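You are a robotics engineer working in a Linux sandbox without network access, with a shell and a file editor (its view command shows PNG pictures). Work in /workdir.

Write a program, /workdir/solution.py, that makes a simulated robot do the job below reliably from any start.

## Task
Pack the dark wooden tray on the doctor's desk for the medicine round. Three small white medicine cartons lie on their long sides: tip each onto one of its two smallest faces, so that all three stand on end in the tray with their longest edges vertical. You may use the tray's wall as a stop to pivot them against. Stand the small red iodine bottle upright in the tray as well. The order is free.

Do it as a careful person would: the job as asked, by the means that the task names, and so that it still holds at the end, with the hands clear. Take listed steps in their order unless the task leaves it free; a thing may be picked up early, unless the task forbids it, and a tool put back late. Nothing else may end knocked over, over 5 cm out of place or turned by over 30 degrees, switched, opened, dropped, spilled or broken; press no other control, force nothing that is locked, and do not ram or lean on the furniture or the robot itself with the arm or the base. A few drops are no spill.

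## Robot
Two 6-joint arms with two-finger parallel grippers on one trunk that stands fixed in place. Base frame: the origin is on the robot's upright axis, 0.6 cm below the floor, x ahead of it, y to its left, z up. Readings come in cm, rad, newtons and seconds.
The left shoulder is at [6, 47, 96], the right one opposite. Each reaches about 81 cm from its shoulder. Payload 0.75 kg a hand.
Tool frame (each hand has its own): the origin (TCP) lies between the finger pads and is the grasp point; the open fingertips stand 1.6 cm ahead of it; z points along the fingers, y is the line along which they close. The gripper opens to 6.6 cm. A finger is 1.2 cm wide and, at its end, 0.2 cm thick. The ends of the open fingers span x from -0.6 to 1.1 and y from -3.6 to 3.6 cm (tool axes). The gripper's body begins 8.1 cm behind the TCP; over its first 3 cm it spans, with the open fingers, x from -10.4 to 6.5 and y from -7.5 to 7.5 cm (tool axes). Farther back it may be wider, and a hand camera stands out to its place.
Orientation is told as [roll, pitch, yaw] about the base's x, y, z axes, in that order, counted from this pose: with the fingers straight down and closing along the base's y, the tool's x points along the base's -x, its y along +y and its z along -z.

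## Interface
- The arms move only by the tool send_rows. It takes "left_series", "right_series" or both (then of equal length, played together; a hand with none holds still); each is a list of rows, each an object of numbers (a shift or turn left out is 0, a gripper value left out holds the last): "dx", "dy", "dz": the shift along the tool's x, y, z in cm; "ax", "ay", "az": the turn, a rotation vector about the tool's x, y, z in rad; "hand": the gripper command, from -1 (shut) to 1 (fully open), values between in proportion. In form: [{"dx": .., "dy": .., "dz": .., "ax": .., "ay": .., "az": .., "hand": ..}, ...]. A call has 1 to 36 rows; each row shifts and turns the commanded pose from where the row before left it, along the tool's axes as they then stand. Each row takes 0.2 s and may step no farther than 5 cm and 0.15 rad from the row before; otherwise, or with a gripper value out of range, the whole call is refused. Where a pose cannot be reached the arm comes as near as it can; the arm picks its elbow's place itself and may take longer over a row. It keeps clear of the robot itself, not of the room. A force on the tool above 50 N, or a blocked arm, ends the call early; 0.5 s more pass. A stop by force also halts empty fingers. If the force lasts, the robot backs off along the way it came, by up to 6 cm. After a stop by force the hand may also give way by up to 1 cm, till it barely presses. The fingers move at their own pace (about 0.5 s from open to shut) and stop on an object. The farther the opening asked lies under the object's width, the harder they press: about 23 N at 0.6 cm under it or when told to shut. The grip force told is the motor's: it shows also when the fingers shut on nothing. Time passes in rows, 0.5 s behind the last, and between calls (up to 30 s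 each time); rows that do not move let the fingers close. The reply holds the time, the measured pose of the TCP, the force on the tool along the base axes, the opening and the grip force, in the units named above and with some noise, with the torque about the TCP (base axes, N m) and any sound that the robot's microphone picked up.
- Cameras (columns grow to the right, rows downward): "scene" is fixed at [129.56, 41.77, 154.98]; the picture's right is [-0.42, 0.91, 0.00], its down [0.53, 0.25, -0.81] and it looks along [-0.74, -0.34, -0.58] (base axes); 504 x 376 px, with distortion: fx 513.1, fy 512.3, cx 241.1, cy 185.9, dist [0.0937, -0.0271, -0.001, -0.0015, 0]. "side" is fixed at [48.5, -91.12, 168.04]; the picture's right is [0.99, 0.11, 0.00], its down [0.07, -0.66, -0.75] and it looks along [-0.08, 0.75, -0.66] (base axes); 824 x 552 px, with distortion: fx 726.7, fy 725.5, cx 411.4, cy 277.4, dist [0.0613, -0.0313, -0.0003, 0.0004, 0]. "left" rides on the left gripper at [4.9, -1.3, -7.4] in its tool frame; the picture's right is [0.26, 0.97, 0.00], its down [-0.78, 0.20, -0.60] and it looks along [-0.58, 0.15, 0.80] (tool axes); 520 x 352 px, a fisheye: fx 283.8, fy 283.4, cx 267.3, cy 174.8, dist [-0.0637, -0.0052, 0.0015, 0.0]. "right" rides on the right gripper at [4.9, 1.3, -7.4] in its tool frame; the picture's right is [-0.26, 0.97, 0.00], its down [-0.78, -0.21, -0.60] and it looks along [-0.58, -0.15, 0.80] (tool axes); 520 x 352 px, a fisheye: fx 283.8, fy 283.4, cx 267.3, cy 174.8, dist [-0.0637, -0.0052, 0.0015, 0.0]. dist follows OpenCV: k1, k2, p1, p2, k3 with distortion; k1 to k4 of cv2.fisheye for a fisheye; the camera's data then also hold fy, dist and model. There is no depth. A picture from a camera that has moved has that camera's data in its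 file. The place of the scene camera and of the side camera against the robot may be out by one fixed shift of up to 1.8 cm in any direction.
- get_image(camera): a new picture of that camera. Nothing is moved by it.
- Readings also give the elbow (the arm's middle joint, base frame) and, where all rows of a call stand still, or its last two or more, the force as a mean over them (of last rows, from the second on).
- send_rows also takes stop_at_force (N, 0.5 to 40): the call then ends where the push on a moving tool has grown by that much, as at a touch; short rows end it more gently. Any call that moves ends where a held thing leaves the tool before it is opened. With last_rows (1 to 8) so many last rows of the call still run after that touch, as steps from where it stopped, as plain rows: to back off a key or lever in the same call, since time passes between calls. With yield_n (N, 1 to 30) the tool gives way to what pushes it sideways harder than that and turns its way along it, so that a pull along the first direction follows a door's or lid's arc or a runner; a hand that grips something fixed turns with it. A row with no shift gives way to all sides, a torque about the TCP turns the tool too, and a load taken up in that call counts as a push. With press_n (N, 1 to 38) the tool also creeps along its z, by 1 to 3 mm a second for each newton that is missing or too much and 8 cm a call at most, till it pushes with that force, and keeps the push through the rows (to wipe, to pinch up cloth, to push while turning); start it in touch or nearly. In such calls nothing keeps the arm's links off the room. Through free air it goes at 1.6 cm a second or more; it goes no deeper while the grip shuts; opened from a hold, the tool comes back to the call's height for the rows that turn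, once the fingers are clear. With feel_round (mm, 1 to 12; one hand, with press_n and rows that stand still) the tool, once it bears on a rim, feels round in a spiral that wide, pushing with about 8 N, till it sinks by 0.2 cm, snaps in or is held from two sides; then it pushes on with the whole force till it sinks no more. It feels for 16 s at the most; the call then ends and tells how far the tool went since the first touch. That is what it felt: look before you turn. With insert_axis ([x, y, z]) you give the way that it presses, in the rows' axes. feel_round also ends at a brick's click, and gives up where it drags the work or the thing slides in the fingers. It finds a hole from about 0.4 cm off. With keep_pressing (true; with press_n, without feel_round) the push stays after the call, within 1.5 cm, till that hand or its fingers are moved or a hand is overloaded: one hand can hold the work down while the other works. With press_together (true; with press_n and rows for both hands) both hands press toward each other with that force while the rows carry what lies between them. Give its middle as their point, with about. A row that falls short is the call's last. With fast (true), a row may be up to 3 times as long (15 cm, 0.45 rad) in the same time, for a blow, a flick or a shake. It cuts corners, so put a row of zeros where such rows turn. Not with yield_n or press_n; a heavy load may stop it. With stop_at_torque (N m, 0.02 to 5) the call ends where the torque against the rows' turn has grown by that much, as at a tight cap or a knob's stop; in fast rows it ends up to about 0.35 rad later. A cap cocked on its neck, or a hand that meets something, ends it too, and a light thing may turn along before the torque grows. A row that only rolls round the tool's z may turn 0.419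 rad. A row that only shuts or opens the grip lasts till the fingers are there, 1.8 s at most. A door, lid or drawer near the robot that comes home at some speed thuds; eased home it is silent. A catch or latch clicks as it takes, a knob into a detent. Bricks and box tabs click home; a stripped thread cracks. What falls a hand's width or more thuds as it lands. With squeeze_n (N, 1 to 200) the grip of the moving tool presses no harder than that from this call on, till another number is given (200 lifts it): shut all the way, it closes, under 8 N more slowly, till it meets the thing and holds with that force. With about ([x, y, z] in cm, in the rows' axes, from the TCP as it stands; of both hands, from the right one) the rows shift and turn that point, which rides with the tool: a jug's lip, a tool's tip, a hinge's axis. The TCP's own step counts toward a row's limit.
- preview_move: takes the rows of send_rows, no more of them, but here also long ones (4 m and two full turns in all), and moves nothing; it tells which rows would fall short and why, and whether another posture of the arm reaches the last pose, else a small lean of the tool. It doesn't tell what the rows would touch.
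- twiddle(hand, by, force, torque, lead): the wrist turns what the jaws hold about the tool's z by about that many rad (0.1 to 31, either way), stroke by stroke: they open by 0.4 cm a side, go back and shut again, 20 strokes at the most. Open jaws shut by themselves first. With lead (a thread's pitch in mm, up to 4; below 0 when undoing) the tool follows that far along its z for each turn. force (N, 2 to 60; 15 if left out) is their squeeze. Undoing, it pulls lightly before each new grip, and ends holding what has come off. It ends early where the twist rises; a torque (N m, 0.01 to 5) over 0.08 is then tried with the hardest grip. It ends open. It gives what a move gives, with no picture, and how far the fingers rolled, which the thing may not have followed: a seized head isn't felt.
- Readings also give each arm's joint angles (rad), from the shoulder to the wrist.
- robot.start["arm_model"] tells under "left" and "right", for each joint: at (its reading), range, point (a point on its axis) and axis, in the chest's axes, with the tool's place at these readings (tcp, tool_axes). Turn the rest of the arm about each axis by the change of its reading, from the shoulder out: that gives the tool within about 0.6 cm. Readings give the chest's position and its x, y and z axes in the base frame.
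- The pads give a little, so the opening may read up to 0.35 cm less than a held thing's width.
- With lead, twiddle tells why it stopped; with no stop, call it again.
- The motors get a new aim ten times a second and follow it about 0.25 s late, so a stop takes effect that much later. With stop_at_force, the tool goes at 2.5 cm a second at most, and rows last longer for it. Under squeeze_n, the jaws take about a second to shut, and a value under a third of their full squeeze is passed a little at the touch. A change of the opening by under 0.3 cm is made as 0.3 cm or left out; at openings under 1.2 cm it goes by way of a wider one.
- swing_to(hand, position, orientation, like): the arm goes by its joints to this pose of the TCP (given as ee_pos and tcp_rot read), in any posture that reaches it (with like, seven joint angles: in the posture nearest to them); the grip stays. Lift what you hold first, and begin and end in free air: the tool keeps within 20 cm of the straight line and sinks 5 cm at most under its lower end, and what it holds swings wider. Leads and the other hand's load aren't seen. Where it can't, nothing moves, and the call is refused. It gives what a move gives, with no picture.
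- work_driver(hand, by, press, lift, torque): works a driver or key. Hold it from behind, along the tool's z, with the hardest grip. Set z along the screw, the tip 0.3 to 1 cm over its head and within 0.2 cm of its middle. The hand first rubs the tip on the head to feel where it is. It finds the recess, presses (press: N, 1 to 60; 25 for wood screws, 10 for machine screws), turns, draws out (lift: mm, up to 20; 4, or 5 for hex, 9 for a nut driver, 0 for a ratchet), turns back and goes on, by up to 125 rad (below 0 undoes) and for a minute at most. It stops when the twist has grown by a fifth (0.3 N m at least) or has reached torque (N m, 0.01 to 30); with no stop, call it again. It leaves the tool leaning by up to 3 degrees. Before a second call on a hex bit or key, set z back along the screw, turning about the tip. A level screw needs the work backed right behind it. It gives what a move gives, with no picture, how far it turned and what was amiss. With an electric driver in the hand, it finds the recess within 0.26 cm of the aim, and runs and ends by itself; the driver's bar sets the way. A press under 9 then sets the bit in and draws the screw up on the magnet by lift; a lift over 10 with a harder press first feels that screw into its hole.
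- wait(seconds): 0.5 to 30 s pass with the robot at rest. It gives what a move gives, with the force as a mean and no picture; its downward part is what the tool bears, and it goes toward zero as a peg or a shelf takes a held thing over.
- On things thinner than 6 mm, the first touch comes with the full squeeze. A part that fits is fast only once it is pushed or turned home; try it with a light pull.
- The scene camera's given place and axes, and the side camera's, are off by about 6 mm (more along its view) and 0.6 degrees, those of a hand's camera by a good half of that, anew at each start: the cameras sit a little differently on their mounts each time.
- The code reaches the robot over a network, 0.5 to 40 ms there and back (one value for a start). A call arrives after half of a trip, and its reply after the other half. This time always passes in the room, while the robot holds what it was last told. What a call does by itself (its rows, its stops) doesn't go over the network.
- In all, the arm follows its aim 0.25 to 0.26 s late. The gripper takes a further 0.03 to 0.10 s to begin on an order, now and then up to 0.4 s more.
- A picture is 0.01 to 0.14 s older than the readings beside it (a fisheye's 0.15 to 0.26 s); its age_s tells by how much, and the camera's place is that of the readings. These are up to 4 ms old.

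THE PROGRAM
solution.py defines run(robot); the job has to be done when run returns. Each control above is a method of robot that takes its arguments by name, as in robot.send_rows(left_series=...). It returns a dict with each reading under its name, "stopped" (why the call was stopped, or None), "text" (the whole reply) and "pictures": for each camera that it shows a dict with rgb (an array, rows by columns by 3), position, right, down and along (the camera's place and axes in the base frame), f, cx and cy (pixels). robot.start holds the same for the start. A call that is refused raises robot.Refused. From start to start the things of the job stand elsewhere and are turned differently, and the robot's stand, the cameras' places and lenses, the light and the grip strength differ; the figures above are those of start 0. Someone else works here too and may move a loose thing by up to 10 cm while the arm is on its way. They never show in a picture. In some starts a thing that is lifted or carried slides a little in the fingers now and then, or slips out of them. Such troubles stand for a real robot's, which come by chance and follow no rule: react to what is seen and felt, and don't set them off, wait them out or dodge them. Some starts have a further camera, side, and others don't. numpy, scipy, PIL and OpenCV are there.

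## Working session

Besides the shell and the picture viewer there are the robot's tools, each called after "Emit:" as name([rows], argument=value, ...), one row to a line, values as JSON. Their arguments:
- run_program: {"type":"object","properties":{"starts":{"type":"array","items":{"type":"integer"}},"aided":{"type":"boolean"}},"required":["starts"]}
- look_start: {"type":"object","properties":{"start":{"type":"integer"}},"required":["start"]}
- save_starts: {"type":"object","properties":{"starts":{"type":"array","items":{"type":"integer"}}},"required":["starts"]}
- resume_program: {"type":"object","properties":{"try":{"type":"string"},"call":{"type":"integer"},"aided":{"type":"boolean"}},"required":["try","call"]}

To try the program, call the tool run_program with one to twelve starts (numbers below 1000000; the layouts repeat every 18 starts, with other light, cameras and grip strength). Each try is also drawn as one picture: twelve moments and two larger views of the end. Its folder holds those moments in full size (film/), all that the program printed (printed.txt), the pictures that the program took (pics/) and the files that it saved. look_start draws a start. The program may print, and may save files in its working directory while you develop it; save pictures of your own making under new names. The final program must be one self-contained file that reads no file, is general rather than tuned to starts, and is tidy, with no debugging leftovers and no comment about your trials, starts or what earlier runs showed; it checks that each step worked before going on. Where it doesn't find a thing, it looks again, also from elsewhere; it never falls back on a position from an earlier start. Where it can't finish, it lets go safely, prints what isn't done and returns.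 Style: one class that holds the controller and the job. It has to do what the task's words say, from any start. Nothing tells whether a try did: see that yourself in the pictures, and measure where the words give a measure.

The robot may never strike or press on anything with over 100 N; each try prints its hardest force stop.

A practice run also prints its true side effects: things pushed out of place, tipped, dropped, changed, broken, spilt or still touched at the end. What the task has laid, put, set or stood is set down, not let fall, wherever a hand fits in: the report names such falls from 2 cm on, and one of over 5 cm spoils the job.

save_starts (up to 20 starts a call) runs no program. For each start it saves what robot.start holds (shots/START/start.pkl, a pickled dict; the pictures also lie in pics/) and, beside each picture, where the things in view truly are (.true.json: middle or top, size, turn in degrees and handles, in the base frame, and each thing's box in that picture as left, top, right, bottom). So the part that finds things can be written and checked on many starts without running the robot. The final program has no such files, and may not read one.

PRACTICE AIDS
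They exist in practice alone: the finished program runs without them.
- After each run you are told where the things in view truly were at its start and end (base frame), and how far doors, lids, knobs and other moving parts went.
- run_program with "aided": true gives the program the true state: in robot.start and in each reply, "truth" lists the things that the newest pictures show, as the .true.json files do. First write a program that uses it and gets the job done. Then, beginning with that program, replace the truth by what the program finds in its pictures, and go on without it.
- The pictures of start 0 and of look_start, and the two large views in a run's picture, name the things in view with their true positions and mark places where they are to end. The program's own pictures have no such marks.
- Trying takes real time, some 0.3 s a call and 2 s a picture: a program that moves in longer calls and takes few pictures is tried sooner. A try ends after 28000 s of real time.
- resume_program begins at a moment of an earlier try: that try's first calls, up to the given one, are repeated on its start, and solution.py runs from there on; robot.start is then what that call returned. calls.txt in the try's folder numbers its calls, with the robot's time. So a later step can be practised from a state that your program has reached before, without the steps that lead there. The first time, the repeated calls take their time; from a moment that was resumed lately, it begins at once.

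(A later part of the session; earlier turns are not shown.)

```bash
cd /workdir/dev && ls -la && wc -l p*.py aided3.py && cat p0_head.py p0b_shapes.py p3_init.py
```

```text
total 228
drwxr-xr-x 2 agent agent  4096 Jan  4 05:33 .
drwxr-xr-x 8 agent agent  4096 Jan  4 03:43 ..
-rw-r--r-- 1 agent agent  1197 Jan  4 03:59 a.txt
-rw-r--r-- 1 agent agent  3616 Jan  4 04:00 aided1.py
-rw-r--r-- 1 agent agent  4972 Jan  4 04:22 aided2.py
-rw-r--r-- 1 agent agent  6177 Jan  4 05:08 aided3.py
-rw-r--r-- 1 agent agent  1273 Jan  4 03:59 b.txt
-rw-r--r-- 1 agent agent  2363 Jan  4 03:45 cam.py
-rw-r--r-- 1 agent agent   448 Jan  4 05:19 data.py
-rw-r--r-- 1 agent agent   512 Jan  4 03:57 devlib.py
-rw-r--r-- 1 agent agent  1693 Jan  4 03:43 explore1.py
-rw-r--r-- 1 agent agent   941 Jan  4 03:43 job1.py
-rw-r--r-- 1 agent agent   816 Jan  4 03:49 job2.py
-rw-r--r-- 1 agent agent  1597 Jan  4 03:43 kin.py
-rw-r--r-- 1 agent agent  2903 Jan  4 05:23 lab.py
-rw-r--r-- 1 agent agent  5707 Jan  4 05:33 p0_head.py
-rw-r--r-- 1 agent agent  5228 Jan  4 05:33 p0b_shapes.py
-rw-r--r-- 1 agent agent  7792 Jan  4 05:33 p1_arm.py
-rw-r--r-- 1 agent agent 13410 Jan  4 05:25 p2_plan.py
-rw-r--r-- 1 agent agent  1212 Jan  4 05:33 p3_init.py
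-rw-r--r-- 1 agent agent 15898 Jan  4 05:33 p5_vision.py
-rw-r--r-- 1 agent agent   584 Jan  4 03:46 t1.py
-rw-r--r-- 1 agent agent  3227 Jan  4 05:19 t10.py
-rw-r--r-- 1 agent agent  1392 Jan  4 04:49 t11.py
-rw-r--r-- 1 agent agent  1115 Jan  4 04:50 t12.py
-rw-r--r-- 1 agent agent  1233 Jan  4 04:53 t13.py
-rw-r--r-- 1 agent agent  4482 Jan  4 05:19 t14.py
-rw-r--r-- 1 agent agent  1460 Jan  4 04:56 t15.py
-rw-r--r-- 1 agent agent   748 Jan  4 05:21 t16.py
-rw-r--r-- 1 agent agent   393 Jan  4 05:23 t17.py
-rw-r--r-- 1 agent agent  1407 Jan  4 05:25 t18.py
-rw-r--r-- 1 agent agent  1286 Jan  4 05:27 t19.py
-rw-r--r-- 1 agent agent   873 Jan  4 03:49 t2.py
-rw-r--r-- 1 agent agent  4222 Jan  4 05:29 t20.py
-rw-r--r-- 1 agent agent   373 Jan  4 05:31 t21.py
-rw-r--r-- 1 agent agent  1281 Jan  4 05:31 t22.py
-rw-r--r-- 1 agent agent  1437 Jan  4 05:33 t23.py
-rw-r--r-- 1 agent agent   368 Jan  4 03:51 t3.py
-rw-r--r-- 1 agent agent   725 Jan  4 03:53 t4.py
-rw-r--r-- 1 agent agent   823 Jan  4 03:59 t5.py
-rw-r--r-- 1 agent agent   961 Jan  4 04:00 t6.py
-rw-r--r-- 1 agent agent   346 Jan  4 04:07 t7.py
-rw-r--r-- 1 agent agent  1875 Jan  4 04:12 t8.py
-rw-r--r-- 1 agent agent   893 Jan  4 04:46 t9.py
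  138 p0_head.py
  101 p0b_shapes.py
  140 p1_arm.py
  235 p2_plan.py
   25 p3_init.py
  251 p5_vision.py
  100 aided3.py
  990 total
"""Stand three medicine cartons on end, and the iodine bottle upright, in the wooden tray.

A carton is gripped across its thickness with the hand leaning one way, turned by a
right angle in the air and set down with the hand leaning the other way. Things and
cameras are located by fitting shape models to the edges in the pictures.
Lengths are in cm and angles in rad.
"""
import itertools
import math
from types import SimpleNamespace as Record

import cv2
import numpy as np
from scipy.ndimage import gaussian_filter
from scipy.spatial.transform import Rotation

UP = np.array([0.0, 0.0, 1.0])
EYE = np.eye(3)
BASE = Record(p=np.zeros(3), R=EYE)
BALL = np.array([way for way in itertools.product((-1, 0, 1), repeat=3) if any(way)], float)
BALL /= np.linalg.norm(BALL, axis=1, keepdims=True)

# The robot. Joints: waist, shoulder, elbow, forearm roll, wrist pitch, wrist roll.
SIDE = {"left": -1.0, "right": 1.0}
UPPER_ARM, ELBOW_OFFSET, FOREARM, HAND = math.hypot(30, 6), math.atan2(6, 30), 30.0, 19.98
JOINT_MIN = np.array([-1.0, -1.5, 0.42, -2.8, 0.28, -2.95])
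JOINT_MAX = np.array([2.0, 1.15, 2.9, 2.8, 2.12, 2.95])
FINGERS_DOWN = np.diag([-1.0, 1.0, -1.0])
FULL_OPENING = 6.6
DECK = (np.array([-5.0, 0.0, 80.5]), np.array([21.0, 62.0, 3.0]))
# Parts of the hand in tool axes, each given by two cross-sections (x from, to, y from, to, z).
# A finger's y counts from its pad.
FINGER_PARTS = [((-0.6, 1.1, 0.0, 0.3, 1.6), (-3.1, 3.2, 0.6, 2.8, -5.3)),
                ((-3.1, 3.2, 0.6, 2.8, -5.3), (-2.2, 2.2, 0.6, 2.8, -7.7))]
BODY_PARTS = [((-2.3, 2.0, -7.6, 7.6, -7.7), (-3.0, 3.0, -7.6, 7.6, -10.4)),
              ((-3.7, 3.0, -3.0, 3.0, -10.4), (-3.7, 3.5, -3.5, 3.5, -22.0)),
              ((-10.5, -10.1, -2.5, 2.5, -9.9), (-11.3, -3.5, -2.5, 2.5, -12.1)),
              ((-11.3, -3.5, -2.5, 2.5, -12.1), (-7.5, -3.5, -2.5, 2.5, -14.2)),
              ((4.3, 5.9, -2.4, 2.4, -7.4), (2.0, 6.5, -2.4, 2.4, -8.8))]

# The things, as half sizes; their own z is the axis that has to end vertical.
HALF = {"carton": np.array([1.5, 2.5, 3.9]), "bottle": np.array([2.0, 2.0, 4.25])}
BOTTLE_RINGS = [(0, 0, True), (1, 0, True), (1, 0.7, True), (1, 3.9, True), (1, 5.3, False), (0.62, 6.6, False),
                (0.65, 8.5, True), (0, 8.5, True)]
POSTURE = {"end": EYE,
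           "side": np.array([[0.0, 0.0, 1.0], [1.0, 0.0, 0.0], [0.0, 1.0, 0.0]]),
           "flat": np.array([[0.0, 0.0, 1.0], [0.0, -1.0, 0.0], [1.0, 0.0, 0.0]])}
# What to search the pictures for: kind, posture, and so many headings over this arc.
SEARCHES = [("carton", "side", 6, math.pi), ("carton", "end", 4, math.pi), ("carton", "flat", 4, math.pi),
            ("bottle", "end", 1, 0.0), ("bottle", "side", 12, 2 * math.pi)]
# The tray's x runs from its low front wall to its back wall; z counts from the desk.
TRAY_X, TRAY_Y, TRAY_WALL = 11.5, 16.0, 1.2
TRAY_FOOT, TRAY_FLOOR, TRAY_FRONT, TRAY_RIM = 0.3, 1.3, 3.5, 6.1
DESK_HEIGHT = 74.0

SQUEEZE = {"carton": 8.0, "bottle": 14.0}
HOVER = {"pick": 6.5, "place": 3.5}


def turn(vector):
    """Rotation matrix of a rotation vector."""
    return cv2.Rodrigues(np.asarray(vector, float))[0]


def turn_between(start, end):
    """Rotation vector, in the base frame, that takes one set of axes to another."""
    return Rotation.from_matrix(end @ start.T).as_rotvec()


def about_z(angle):
    c, s = math.cos(angle), math.sin(angle)
    return np.array([[c, -s, 0.0], [s, c, 0.0], [0.0, 0.0, 1.0]])


def about_y(angle):
    c, s = math.cos(angle), math.sin(angle)
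    return np.array([[c, 0.0, s], [0.0, 1.0, 0.0], [-s, 0.0, c]])


def tool_axes(heading, lean):
    """Tool axes with level jaws; the fingers point down and, by lean, towards heading."""
    return about_z(heading) @ about_y(-lean) @ FINGERS_DOWN


def pose(p, R):
    return Record(p=np.asarray(p, float), R=R)


def chain(a, b):
    """Pose b, given in the frame of a, in the frame that a is given in."""
    return pose(a.p + a.R @ b.p, a.R @ b.R)


def inverse(a):
    return pose(-a.R.T @ a.p, a.R.T)


def put(body, place):
    body.p, body.R = place.p, place.R
    return body


def raised(a, height):
    return pose(a.p + height * UP, a.R)


def backed_off(tool, height):
    """A tool pose, raised; fingers that lean forward are also drawn back along themselves."""
    back = tool.R[:, 2] / tool.R[2, 2] if tool.R[2, 0] < 0 else UP
    return pose(tool.p + height * back, tool.R)


def block(frame, low, high):
    """Box between two corners of a frame."""
    low, high = np.asarray(low, float), np.asarray(high, float)
    return Record(p=frame.p + frame.R @ (low + high) / 2, R=frame.R, half=abs(high - low) / 2, round=False)


def lattice(near, far, spacing):
    """Points all over the surface of a part that is given by two cross-sections."""
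    near, far = np.array(near), np.array(far)
    extent = [max(near[1] - near[0], far[1] - far[0]), max(near[3] - near[2], far[3] - far[2]), abs(far[4] - near[4])]
    steps = np.stack(np.meshgrid(*[np.linspace(0, 1, int(e / spacing) + 2) for e in extent]), -1).reshape(-1, 3)
    a, b, c = steps[(steps % 1 == 0).any(axis=1)].T
    x0, x1, y0, y1, z = (near + c[:, None] * (far - near)).T
    return np.c_[x0 + a * (x1 - x0), y0 + b * (y1 - y0), z]


def distance(points, solid):
    """Distance of points from a box or a cylinder, negative inside it."""
    x, y, z = np.abs(solid.R.T @ (points.reshape(-1, 3) - solid.p).T)
    if solid.round:
        x, y = np.hypot(x, y), 0 * y
    x, y, z = x - solid.half[0], y - solid.half[1], z - solid.half[2]
    outside = np.sqrt(np.maximum(x, 0) ** 2 + np.maximum(y, 0) ** 2 + np.maximum(z, 0) ** 2)
    return (outside + np.minimum(np.maximum(np.maximum(x, y), z), 0)).reshape(points.shape[:-1])


def spaced(a, b, spacing):
    """Evenly spaced points between two."""
    count = max(round(np.linalg.norm(b - a) / spacing), 1)
    return a + (np.arange(count)[:, None] + 0.5) / count * (b - a)


def shape_of(lines, spacing):
    """Samples along edges, each given as (from, to, one face's normal, the other's, way out of the shape, sharp).

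    A sharp edge shows where either face is seen; any other only where just one is.
    """
    samples = [(point, (b - a) / np.linalg.norm(b - a), *rest) for a, b, *rest in lines for point in spaced(a, b, spacing)]
    points, tangents, one, two, bulges, sharp = map(np.array, zip(*samples))
    return Record(points=points, tangents=tangents, faces=np.array([one, two]), bulges=bulges, sharp=sharp)


def stacked(corners, rings, creased):
    """Edges of a shape made of scaled copies of a polygon; a ring is (scale, z, whether it is sharp)."""
    grid = np.array([[(x * scale, y * scale, z) for x, y in corners] for scale, z, _ in rings])
    after = np.roll(grid, -1, axis=1)
    normals = np.cross(after[1:] - grid[:-1], grid[1:] - after[:-1])
    normals /= np.linalg.norm(normals, axis=2, keepdims=True)
    for i, j in itertools.product(range(1, len(rings) - 1), range(len(corners))):
        face, below, beside = normals[i, j], normals[i - 1, j], normals[i, j - 1]
        yield grid[i, j], after[i, j], face, below, face + below, rings[i][2]
        if i < len(rings) - 2:
            yield grid[i, j], grid[i + 1, j], face, beside, (face + beside) / (1 + face @ beside), creased


def tray_lines():
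    """Edges at which a wall's dark face meets the desk or the wall's lit top."""
    for out, along, rim in ((-EYE[0], TRAY_Y * EYE[1], TRAY_FRONT), (EYE[0], TRAY_Y * EYE[1], TRAY_RIM),
                            (-EYE[1], TRAY_X * EYE[0], TRAY_RIM), (EYE[1], TRAY_X * EYE[0], TRAY_RIM)):
        foot, inner = out * [TRAY_X - 0.1, TRAY_Y, 0], 0.9 * along
        top = foot + (rim - 0.15) * UP
        yield top - inner, top + inner, out, 0 * UP, UP - out, False
        yield top - 1.1 * out - inner, top - 1.1 * out + inner, -out, 0 * UP, UP + out, False
        if out[0] < 1:
            yield foot + TRAY_FOOT * UP - along, foot + TRAY_FOOT * UP + along, out, -UP, out - UP, False


def skin_of(patches):
    """Patches of a surface, each given as (point, normal, whether it is red rather than pale)."""
    points, normals, red = map(np.array, zip(*patches))
    return Record(points=points, normals=normals, red=red)


def shapes():
    x, y, z = HALF["carton"]
    rings = [(0, -z, True), (1, -z, True), (1, z, True), (0, z, True)]
    carton = shape_of(stacked([(x, y), (-x, y), (-x, -y), (x, -y)], rings, True), 0.9)
    carton.skin = skin_of([((way * a, way * b, height), way * normal, False) for way in (-1, 1) for height in (-2.4, 0, 2.4)
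                           for a, b, normal in ((x, -1.3, EYE[0]), (x, 1.3, EYE[0]), (0, y, EYE[1]))])
    radius, _, z = HALF["bottle"]
    circle = [about_z(angle)[0] for angle in np.arange(16) * math.pi / 8]
    rings = [(scale, height - z, sharp) for scale, height, sharp in BOTTLE_RINGS]
    bottle = shape_of(stacked([radius * way[:2] for way in circle], rings, False), 0.9)
    bottle.skin = skin_of([(out * way + (height - z) * UP, way + rise * UP, red) for way in circle[::2] for out, height, rise, red
                           in ((radius, 1.6, 0, False), (radius, 3.0, 0, False), (1.7, 5.7, 0.5, True), (1.2, 7.7, 0.3, True))])
    return {"carton": carton, "bottle": bottle, "tray": shape_of(tray_lines(), 1.5)}


def ramp(values, low, high):
    """-1 up to low, 1 from high on, and in proportion between."""
    return np.clip(2 * (values - low) / (high - low) - 1, -1, 1)


def project(view, points):
    """Pixels at which a camera sees points."""
    x, y, z = np.moveaxis((points - view.p) @ view.R, -1, 0)
    lens, k = view.lens, view.lens["dist"]
    if lens["model"] == "fisheye":
        radius = np.hypot(x, y) + 1e-6
        angle = np.arctan2(radius, z)
        s = np.minimum(angle, 1.3) ** 2
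        scale = angle * (1 + s * (k[0] + s * (k[1] + s * (k[2] + s * k[3])))) / radius
        x, y = x * scale, y * scale
    else:
        x, y = x / np.maximum(z, 1), y / np.maximum(z, 1)
        s = np.minimum(x * x + y * y, 1)
        scale = 1 + s * (k[0] + s * (k[1] + s * k[4]))
        x, y = (x * scale + 2 * k[2] * x * y + k[3] * (s + 2 * x * x),
                y * scale + 2 * k[3] * x * y + k[2] * (s + 2 * y * y))
    return np.stack([lens["f"] * x + lens["cx"], lens["fy"] * y + lens["cy"]], -1)


def sample(image, pixels):
    """Values of an image at pixel places; zero outside it."""
    flat = pixels.reshape(-1, 2).astype(np.float32)
    padded = np.resize(flat, (len(flat) // 512 + 1, 512, 2))
    values = cv2.remap(image, padded, None, cv2.INTER_LINEAR).reshape(-1, *image.shape[2:])
    return values[:len(flat)].reshape(pixels.shape[:-1] + image.shape[2:])


def tether(body, anchor, shift, twist):
    """Declare how far, along and about an anchor's axes, a body may truly be from where it is now."""
    body.anchor, body.expected = anchor, chain(inverse(anchor), body)
    body.slack = np.r_[np.broadcast_to(shift, 3), np.broadcast_to(twist, 3)]
    return body


class TrayPacker:
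    """Controller for the two arms, and the job."""

    def __init__(self, robot):
        self.robot = robot
        self.finger = [lattice(*part, 1.3) for part in FINGER_PARTS]
        self.body = [lattice(*part, 2.2) for part in BODY_PARTS]
        self.shapes = shapes()
        self.arms = {}
        for name, side in SIDE.items():
            shoulder = np.add(robot.start["chest position"], robot.start["arm_model"][name]["point"][1])
            lag = np.array([[0.003, 0.026, 0.006, 0.002, 0.004, 0.005], [-0.003, -0.008, -0.010, -0.002, -0.004, -0.005]])
            arm = Record(name=name, side=side, shoulder=shoulder, lag=lag, rising=np.zeros(6, int), touching=False,
                         sightings=[])
            arm.home = self.joints_for(arm, pose([22, -32 * side, 109], tool_axes(1.25 * side, 0.45)))
            self.arms[name] = arm
        self.read(robot.start)
        for arm in self.arms.values():
            arm.command = arm.q.copy()
        self.cameras = list(robot.start["pictures"])
        self.tray, self.things, self.grip, self.mounts = None, [], None, {}

    def other(self, arm):
        return self.arms["left" if arm.name == "right" else "right"]
```

```bash
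cd /workdir/dev && cat p1_arm.py
```

```text
    # ------------------------------------------------------------------ kinematics

    def forward(self, arm, q):
        """Tool pose at the given joint angles, with the places of elbow and wrist."""
        waist = about_z(arm.side * q[0])
        elbow = arm.shoulder + (waist @ about_y(q[1] + ELBOW_OFFSET))[:, 2] * UPPER_ARM
        forearm = waist @ about_y(q[1] + q[2])
        wrist = elbow + forearm[:, 2] * FOREARM
        axes = forearm @ about_z(arm.side * q[3]) @ about_y(q[4]) @ about_z(arm.side * q[5])
        return Record(p=wrist + axes[:, 2] * HAND, R=axes, elbow=elbow, wrist=wrist)

    def reach_wrist(self, arm, wrist):
        """Waist, shoulder and elbow angles that bring the wrist as near as can be to a point."""
        x, y, z = wrist - arm.shoulder
        cosine = (x * x + y * y + z * z - UPPER_ARM ** 2 - FOREARM ** 2) / (2 * UPPER_ARM * FOREARM)
        bend = math.acos(min(max(cosine, -1.0), 0.98))
        slope = math.atan2(math.hypot(x, y), z) - math.atan2(FOREARM * math.sin(bend),
                                                             UPPER_ARM + FOREARM * math.cos(bend))
        return [arm.side * math.atan2(y, x), slope - ELBOW_OFFSET, bend + ELBOW_OFFSET]

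    def joints_for(self, arm, tool):
        """Joint angles for a tool pose; they may lie outside the working range."""
        q = self.reach_wrist(arm, tool.p - tool.R[:, 2] * HAND)
        rest = (about_z(arm.side * q[0]) @ about_y(q[1] + q[2])).T @ tool.R
        return np.array(q + [arm.side * math.atan2(rest[1, 2], rest[0, 2]), math.acos(min(rest[2, 2], 1.0)),
                             arm.side * math.atan2(rest[2, 1], -rest[2, 0])])

    @staticmethod
    def joint_room(q):
        """How far joint angles are from the nearest end of their working range."""
        return min((q - JOINT_MIN).min(), (JOINT_MAX - q).min())

    def straight(self, arm, start, goal):
        """Joint path along which the tool goes in a straight line from joints start to a pose."""
        begin = self.forward(arm, start)
        shift, twist = goal.p - begin.p, turn_between(begin.R, goal.R)
        path = [self.joints_for(arm, pose(begin.p + t * shift, turn(t * twist) @ begin.R))
                for t in np.linspace(0, 1, 9)[1:]]
        return np.unwrap([start] + path, axis=0)

    def sweep(self, arm, start, goal):
        """Joint path on which the wrist joints turn evenly and the tool keeps near the straight line."""
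        begin, end = self.forward(arm, start), self.forward(arm, goal)
        path = []
        for t in np.linspace(0, 1, 21):
            q = start + t * (goal - start)
            for _ in range(4):
                now = self.forward(arm, q)
                q[:3] = self.reach_wrist(arm, now.wrist + 0.6 * (begin.p + t * (end.p - begin.p) - now.p))
            path.append(q)

    def error_terms(self, arm, q):
        """How far each unknown error of an arm, at its usual size, shifts and turns the tool."""
        tool, nudged = self.forward(arm, q), [self.forward(arm, q + 1e-4 * joint) for joint in np.eye(6)]
        by_joint = np.array([np.r_[other.p - tool.p, turn_between(tool.R, other.R)] for other in nudged]).T / 1e-4
        return np.c_[by_joint * [0.02, 0.02, 0.02, 0.05, 0.04, 0.05], 0.6 * np.eye(6, 3), 0.3 * np.eye(6, 3) @ tool.R]

    def note_sighting(self, arm, q, tool):
        """Remember where the tool was seen to be at these joint readings."""
        read = self.forward(arm, q)
        arm.sightings.append((q, self.error_terms(arm, q), np.r_[tool.p - read.p, turn_between(read.R, tool.R)]))

    def corrected(self, arm, q, tool, way=1):
        """A read tool pose as it truly is (or the reverse, for way -1), by regression on the arm's sightings."""
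        if not arm.sightings:
            return tool
        joints, terms, errors = zip(*arm.sightings, (q, self.error_terms(arm, q), []))
        joints, terms = np.array(joints), np.vstack(terms)
        alike = np.exp(-((joints - joints[:, None]) ** 2).sum(axis=2)) + 0.15 * np.eye(len(joints))
        spread = terms @ terms.T + np.kron(alike, np.diag(np.repeat([0.35, 0.015], 3) ** 2))
        error = way * spread[-6:, :-6] @ np.linalg.solve(spread[:-6, :-6], np.concatenate(errors))
        return pose(tool.p + error[:3], turn(error[3:]) @ tool.R)

    def tool_of(self, arm):
        """Where the tool truly is."""
        return self.corrected(arm, arm.q, self.forward(arm, arm.q))

    def as_read(self, arm, tool):
        """What the joints will read when the tool is truly at this pose."""
        return self.corrected(arm, self.joints_for(arm, tool), tool, -1)

    # ------------------------------------------------------------------ motion

    def read(self, reply):
        for arm in self.arms.values():
            arm.q = np.delete(np.array(reply[arm.name + "_joint angles"], float), 2)
            arm.opening = reply[arm.name + "_opening"]

    def send(self, arm, rows, **options):
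        """Play rows; False if the robot ended them early or didn't get there."""
        for first in range(0, len(rows), 36):
            reply = self.robot.send_rows(**{arm.name + "_series": rows[first:first + 36]}, **options)
            self.read(reply)
            if reply["stopped"]:
                break
        if reply["stopped"] or abs(arm.q - arm.command).max() > 0.15:
            arm.command = arm.q.copy()
            return False
        return True

    def follow(self, arm, path, pace):
        """Run along a joint path at up to pace cm a row, aiming ahead by each joint's friction lag."""
        tools = [self.forward(arm, q) for q in path]
        lengths = [max(np.linalg.norm(b.p - a.p), 22 * np.linalg.norm(turn_between(a.R, b.R)), 14 * abs(qb - qa).max())
                   for a, b, qa, qb in zip(tools, tools[1:], path, path[1:])]
        marks = np.r_[0, np.cumsum(np.array(lengths) + 1e-6)]
        t = np.linspace(0, 1, int(1.3 * marks[-1] / pace) + 3)[1:]
        aims = np.array([np.interp((0.4 * t + 0.6 * t * t * (3 - 2 * t)) * marks[-1], marks, q) for q in path.T]).T
        rows, turned_at, joints = [], arm.q.copy(), np.arange(6)
        lag, moved = arm.q - arm.command, np.zeros(6, bool)
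        for aim in aims:
            going = abs(aim - turned_at) > 0.002
            arm.rising[going] = (aim > turned_at)[going]
            turned_at[going] = aim[going]
            moved |= going
            rows += self.rows_to(arm, aim - np.where(moved, arm.lag[arm.rising, joints], lag))
        done = self.send(arm, rows)
        if done and not arm.touching:
            arm.lag[arm.rising, joints] = np.where(moved, np.clip(arm.q - arm.command, -0.07, 0.07),
                                                   arm.lag[arm.rising, joints])
        return done

    def rows_to(self, arm, command):
        """Rows that take the commanded pose to that of the given joint angles."""
        begin, end = self.forward(arm, arm.command), self.forward(arm, command)
        shift, twist = end.p - begin.p, turn_between(begin.R, end.R)
        count = int(max(np.linalg.norm(shift) / 4.5, np.linalg.norm(twist) / 0.14)) + 1
        steps = [np.array([shift, twist]) @ turn(twist * row / count) @ begin.R / count for row in range(count)]
        arm.command = command
        return [dict(zip(("dx", "dy", "dz", "ax", "ay", "az"), step.ravel().tolist())) for step in steps]

    def go_straight(self, arm, tool, pace=1.0):
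        """Move the tool, as the joints read it, in a straight line."""
        return self.follow(arm, self.straight(arm, arm.q, tool), pace)

    def set_jaws(self, arm, opening, squeeze=None):
        options = {} if squeeze is None else {"squeeze_n": squeeze}
        self.send(arm, [{"hand": 2 * opening / FULL_OPENING - 1}] + [{"dx": 0.0}] * 3, **options)
```

```bash
cd /workdir/dev && cat p2_plan.py
```

```text
    # ------------------------------------------------------------------ the scene as solids

    def in_tray(self, point):
        x, y, _ = ((point - self.tray.p) @ self.tray.R).T
        return (abs(x) < TRAY_X) & (abs(y) < TRAY_Y)

    def resting(self, kind, posture, x, y, heading):
        """A thing that rests at a spot, on the desk or on the tray's floor."""
        axes = about_z(heading) @ POSTURE[posture]
        p = np.array([x, y, self.tray.p[2] + abs(axes[2]) @ HALF[kind]])
        p[2] += TRAY_FLOOR * self.in_tray(p)
        return Record(kind=kind, posture=posture, p=p, R=axes, half=HALF[kind], round=kind == "bottle")

    def packed(self, thing):
        return thing.posture == "end" and self.in_tray(thing.p)

    def tray_walls(self):
        x, y, w = TRAY_X, TRAY_Y, TRAY_WALL
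        return [block(self.tray, (-x, -y, TRAY_FOOT), (w - x, y, TRAY_FRONT)),
                block(self.tray, (x - w, -y, TRAY_FOOT), (x, y, TRAY_RIM)),
                block(self.tray, (-x, -y, TRAY_FOOT), (x, w - y, TRAY_RIM)),
                block(self.tray, (-x, y - w, TRAY_FOOT), (x, y, TRAY_RIM))]

    def supports(self):
        return [block(self.tray, (-60, -80, -20), (80, 80, 0)),
                block(self.tray, (-TRAY_X, -TRAY_Y, 0), (TRAY_X, TRAY_Y, TRAY_FLOOR))]

    def all_but(self, thing):
        return [other for other in self.things if other is not thing]

    def fixtures(self, arm):
        """What an arm always has to keep clear of: the tray's walls, the desk's far part and the robot."""
        idle = self.forward(self.other(arm), self.other(arm).home)
        return self.tray_walls() + [block(self.tray, (TRAY_X + 4, -60, 0), (80, 60, 60)),
                                    block(pose(DECK[0], EYE), -DECK[1] - 1.5, DECK[1] + 1.5),
                                    block(idle, (-15, -12, -27), (10, 12, 5))]

    def hand_parts(self, opening):
        """Surface points, in tool axes, of each convex part of the hand."""
        return self.body + [(finger + [0, opening / 2, 0]) * [1, way, 1] for way in (-1, 1) for finger in self.finger]

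    def hand_cloud(self, tools, opening):
        """Points on the hand at these poses, with the room that each needs for the hand's errors."""
        points = np.vstack(self.hand_parts(opening))
        need = 0.3 + 0.07 * np.hypot(points[:, 0], points[:, 2])
        return Record(points=np.array([tool.p + points @ tool.R.T for tool in tools], np.float32), need=need, rooms={})

    @staticmethod
    def load_cloud(kind, places):
        """Points on a thing at these poses."""
        x, y, z = HALF[kind] * ([0.9, 0.9, 1] if kind == "bottle" else 1)
        points = lattice((-x, x, -y, y, -z), (-x, x, -y, y, z), 1.8)
        return Record(points=np.array([place.p + points @ place.R.T for place in places]), need=0.0, rooms={})

    @staticmethod
    def room(cloud, solids):
        """For each pose of a cloud, the room that is left between it and the solids."""
        for solid in solids:
            if id(solid) not in cloud.rooms:
                cloud.rooms[id(solid)] = solid, (distance(cloud.points, solid) - cloud.need).min(axis=1)
        return np.min([cloud.rooms[id(solid)][1] for solid in solids] + [np.full(len(cloud.points), 99.0)], axis=0)

    # ------------------------------------------------------------------ planning

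    @staticmethod
    def merit(room, enough):
        """Zero for enough room, falling ever faster below that, and minus infinity for none."""
        return np.where(room > 0, -np.maximum(1 - room / enough, 0) ** 2, -np.inf)

    def column_room(self, arm, tool):
        """Joint room on the way straight down to a tool pose; negative where that can't be done."""
        low, high = self.joints_for(arm, tool), self.joints_for(arm, raised(tool, HOVER["pick"] + 1))
        return min(self.joint_room(low), self.joint_room(high)) if abs(high - low).max() < 1.2 else -1.0

    @staticmethod
    def grip_shapes(thing, arm, tipping):
        """Ways to put the jaws round a thing: (heading, lean, width, offset of the TCP from its middle)."""
        if thing.posture == "end" and thing.round:
            outward = math.atan2(*(thing.p - arm.shoulder)[1::-1])
            return [(outward + swing, lean, 4.0, 0.5 * UP)
                    for swing in np.radians([0, -25, 25, -50, 50, -80, 80]) for lean in np.radians([22, 35, 50])]
        if thing.posture == "end":
            return [(math.atan2(*(way * thing.R[1::-1, 1])), lean, 3.0, 2.0 * UP)
                    for way in (-1, 1) for lean in np.radians([-22, 0, 22, 35, 50])]
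        axis = thing.R[:, 2]
        width = 4.0 if thing.round else 2 * abs(np.cross(UP, axis) @ thing.R) @ thing.half
        above = 0.3 if thing.round else max(abs(thing.R[2]) @ thing.half - 1.2, 0.5)
        if not tipping:
            ends, alongs, leans = (axis, -axis), (0.0,) if thing.round else (0.0, 2.0), (-22, 0, 22, 35)
        elif thing.round:
            ends, alongs, leans = (axis,), (0.5,), (-40, -30)
        else:
            ends, alongs, leans = (axis, -axis), (1.9, 0.6), (-36, -28, -20)
        return [(math.atan2(end[1], end[0]), math.radians(lean), width, along * end + above * UP)
                for end in ends for along in alongs for lean in leans]

    def grips(self, thing, tipping=True):
        """The ways in which a hand can take a thing, were there no other loose things."""
        found = []
        for arm in self.arms.values():
            fixtures = self.fixtures(arm)
            for heading, lean, width, offset in self.grip_shapes(thing, arm, tipping):
                tool = pose(thing.p + offset, tool_axes(heading, lean))
                joint_room = self.column_room(arm, tool)
                if joint_room <= 0 or self.room(self.hand_cloud([tool], width), self.supports())[0] < -0.4:
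                    continue
                for opening in {min(width + gap, FULL_OPENING) for gap in (1.8, 2.6, 3.6)}:
                    cloud = self.hand_cloud([tool, raised(tool, 3), backed_off(tool, 3), backed_off(tool, HOVER["pick"])],
                                            opening)
                    room = min(self.room(cloud, fixtures).min(), (opening - width) / 2 - 0.3)
                    if room > 0:
                        found.append(Record(
                            arm=arm, thing=thing, tool=tool, lean=lean, width=width, opening=opening, cloud=cloud,
                            room=room, merit=self.merit(joint_room, 0.2), held=chain(inverse(tool), thing),
                            end_lean=lean + (math.pi / 2 if tipping and thing.posture != "end" else 0)))
        return found

    def grip_merit(self, grip, others):
        return grip.merit + 3 * self.merit(min(grip.room, self.room(grip.cloud, others).min()), 1.4)

    def set_down(self, grip, lean, x, y, heading):
        """Poses of the tool and of what it holds when that is lowered onto a spot."""
        axes = tool_axes(heading, lean)
        thing = Record(**{**vars(grip.thing), "R": axes @ grip.held.R})
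        thing.posture = self.posture_of(thing)
        spot = np.array([x, y, self.tray.p[2]])
        thing.p = spot + (TRAY_FLOOR * self.in_tray(spot) + self.depth(thing)) * UP
        return pose(thing.p - axes @ grip.held.p, axes), thing

    @staticmethod
    def posture_of(thing):
        vertical = int(np.argmax(abs(thing.R[2])))
        return "end" if vertical == 2 else "side" if vertical == 1 or thing.round else "flat"

    @staticmethod
    def depth(thing):
        """How far the lowest point of a thing lies under its middle."""
        if thing.round:
            return abs(thing.R[2, 2]) * thing.half[2] + math.hypot(*thing.R[2, :2]) * thing.half[0]
        return abs(thing.R[2]) @ thing.half

    def places(self, grip, lean):
        """The ways to set down in the tray what a grip holds, were there no other loose things."""
        arm, found = grip.arm, []
        for across, along in itertools.product((5.5, 2.0, -1.5, -5.0), np.linspace(-10.5, 10.5, 7)):
            x, y, _ = self.tray.p + self.tray.R @ [across, along, 0]
            outward = math.atan2(y - arm.shoulder[1], x - arm.shoulder[0])
            for swing in np.radians([0, -15, 15, -30, 30, -45, 45, -60, 60]):
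                tool, thing = self.set_down(grip, lean, x, y, outward + swing)
                joint_room = self.column_room(arm, tool)
                if joint_room > 0:
                    found.append(Record(tool=tool, thing=thing, lean=lean, spot=(x, y, outward + swing),
                                        merit=self.merit(joint_room, 0.25) - 0.1 * abs(swing) + 0.02 * across))
        if not found:
            return None
        return Record(options=found, solids=self.fixtures(arm), supports=self.supports(),
                      hand=self.hand_cloud([place.tool for place in found], min(grip.width + 3.0, FULL_OPENING)),
                      load=self.load_cloud(grip.thing.kind, [place.thing for place in found]))

    def best_places(self, places, others, count):
        """The best few of these places, each at another spot, among the given loose things: (merit, place)."""
        if places is None:
            return []
        merits = (np.array([place.merit for place in places.options])
                  + 3 * self.merit(self.room(places.hand, places.solids + places.supports + others), 2.0)
                  + 2 * self.merit(self.room(places.load, places.solids) - 1.0, 1.5)
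                  + 2 * self.merit(self.room(places.load, others) - 1.0, 3.5))
        best = {}
        for index in np.argsort(-merits):
            if np.isfinite(merits[index]) and len(best) < count:
                best.setdefault(places.options[index].spot[:2], (merits[index], places.options[index]))
        return list(best.values())

    def route(self, arm, start, goal, opening, grip=None):
        """The lowest clear joint path from joints start up, across and down to a tool pose, or None."""
        begin = self.forward(arm, start)
        solids = self.fixtures(arm) + self.supports() + self.all_but(grip and grip.thing)
        for rise in (0, 2, 4, 6, 9, 12, 16, 20):
            level = min(begin.p[2], goal.p[2]) + rise
            up = self.straight(arm, start, raised(begin, max(level - begin.p[2], 0)))
            down = self.straight(arm, self.joints_for(arm, goal), raised(goal, max(level - goal.p[2], 0)))[::-1]
            across = self.sweep(arm, up[-1], down[0])
            path = np.vstack([up, across[1:], down[1:]])
            if min(self.joint_room(q) for q in path) < min(self.joint_room(start), 0) - 0.1:
                continue
            tools = [self.forward(arm, q) for q in across]
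            rooms = self.room(self.hand_cloud(tools, opening), solids)
            if grip:
                loads = self.load_cloud(grip.thing.kind, [chain(tool, grip.held) for tool in tools])
                rooms = np.minimum(rooms, self.room(loads, solids) - 0.5)
            if rooms.min() >= 1.5:
                return path
        return None

    def can_carry(self, grip, place):
        start = self.joints_for(grip.arm, raised(grip.tool, HOVER["pick"]))
        return self.route(grip.arm, start, raised(place.tool, HOVER["place"]), grip.width, grip) is not None

    def plan(self):
        """Beam search over orders, grips and places: the first (grip, place) of the best way on, or None."""
        todo = [thing for thing in self.things if not self.packed(thing)]
        grips = {id(thing): self.grips(thing) for thing in todo}
        places, ways = {}, []
        beam = [Record(merit=0.0, todo=todo, done=[thing for thing in self.things if self.packed(thing)], first=None)]
        while beam:
            grown = []
            for way in beam:
                for thing in way.todo:
                    rest = [other for other in way.todo if other is not thing]
                    best = {}
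                    for grip in grips[id(thing)]:
                        key = thing.posture, grip.arm.name, grip.lean, round(np.linalg.norm(grip.held.p), 1)
                        merit = self.grip_merit(grip, rest + way.done)
                        if merit > best.get(key, (-np.inf,))[0]:
                            best[key] = merit, grip
                    for key, (merit, grip) in best.items():
                        if key not in places:
                            places[key] = self.places(grip, grip.end_lean)
                        grown += [Record(merit=way.merit + merit + more, todo=rest, done=way.done + [place.thing],
                                         first=way.first or (grip, place))
                                  for more, place in self.best_places(places[key], rest + way.done, 8)]
            beam = self.spread(grown)
            ways = beam + ways
        return next((way for way in ways if self.can_carry(*way.first)), None)

    @staticmethod
    def spread(ways):
        """The best ways, but few of those that have the same things left, and one for each set of spots."""
        kept = {}
        for way in sorted(ways, key=lambda way: -way.merit):
            group = kept.setdefault(tuple(id(thing) for thing in way.todo), {})
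            if len(group) < 10:
                group.setdefault(frozenset(tuple(thing.p[:2].round()) for thing in way.done), way)
        return sorted((way for group in kept.values() for way in group.values()), key=lambda way: -way.merit)
```

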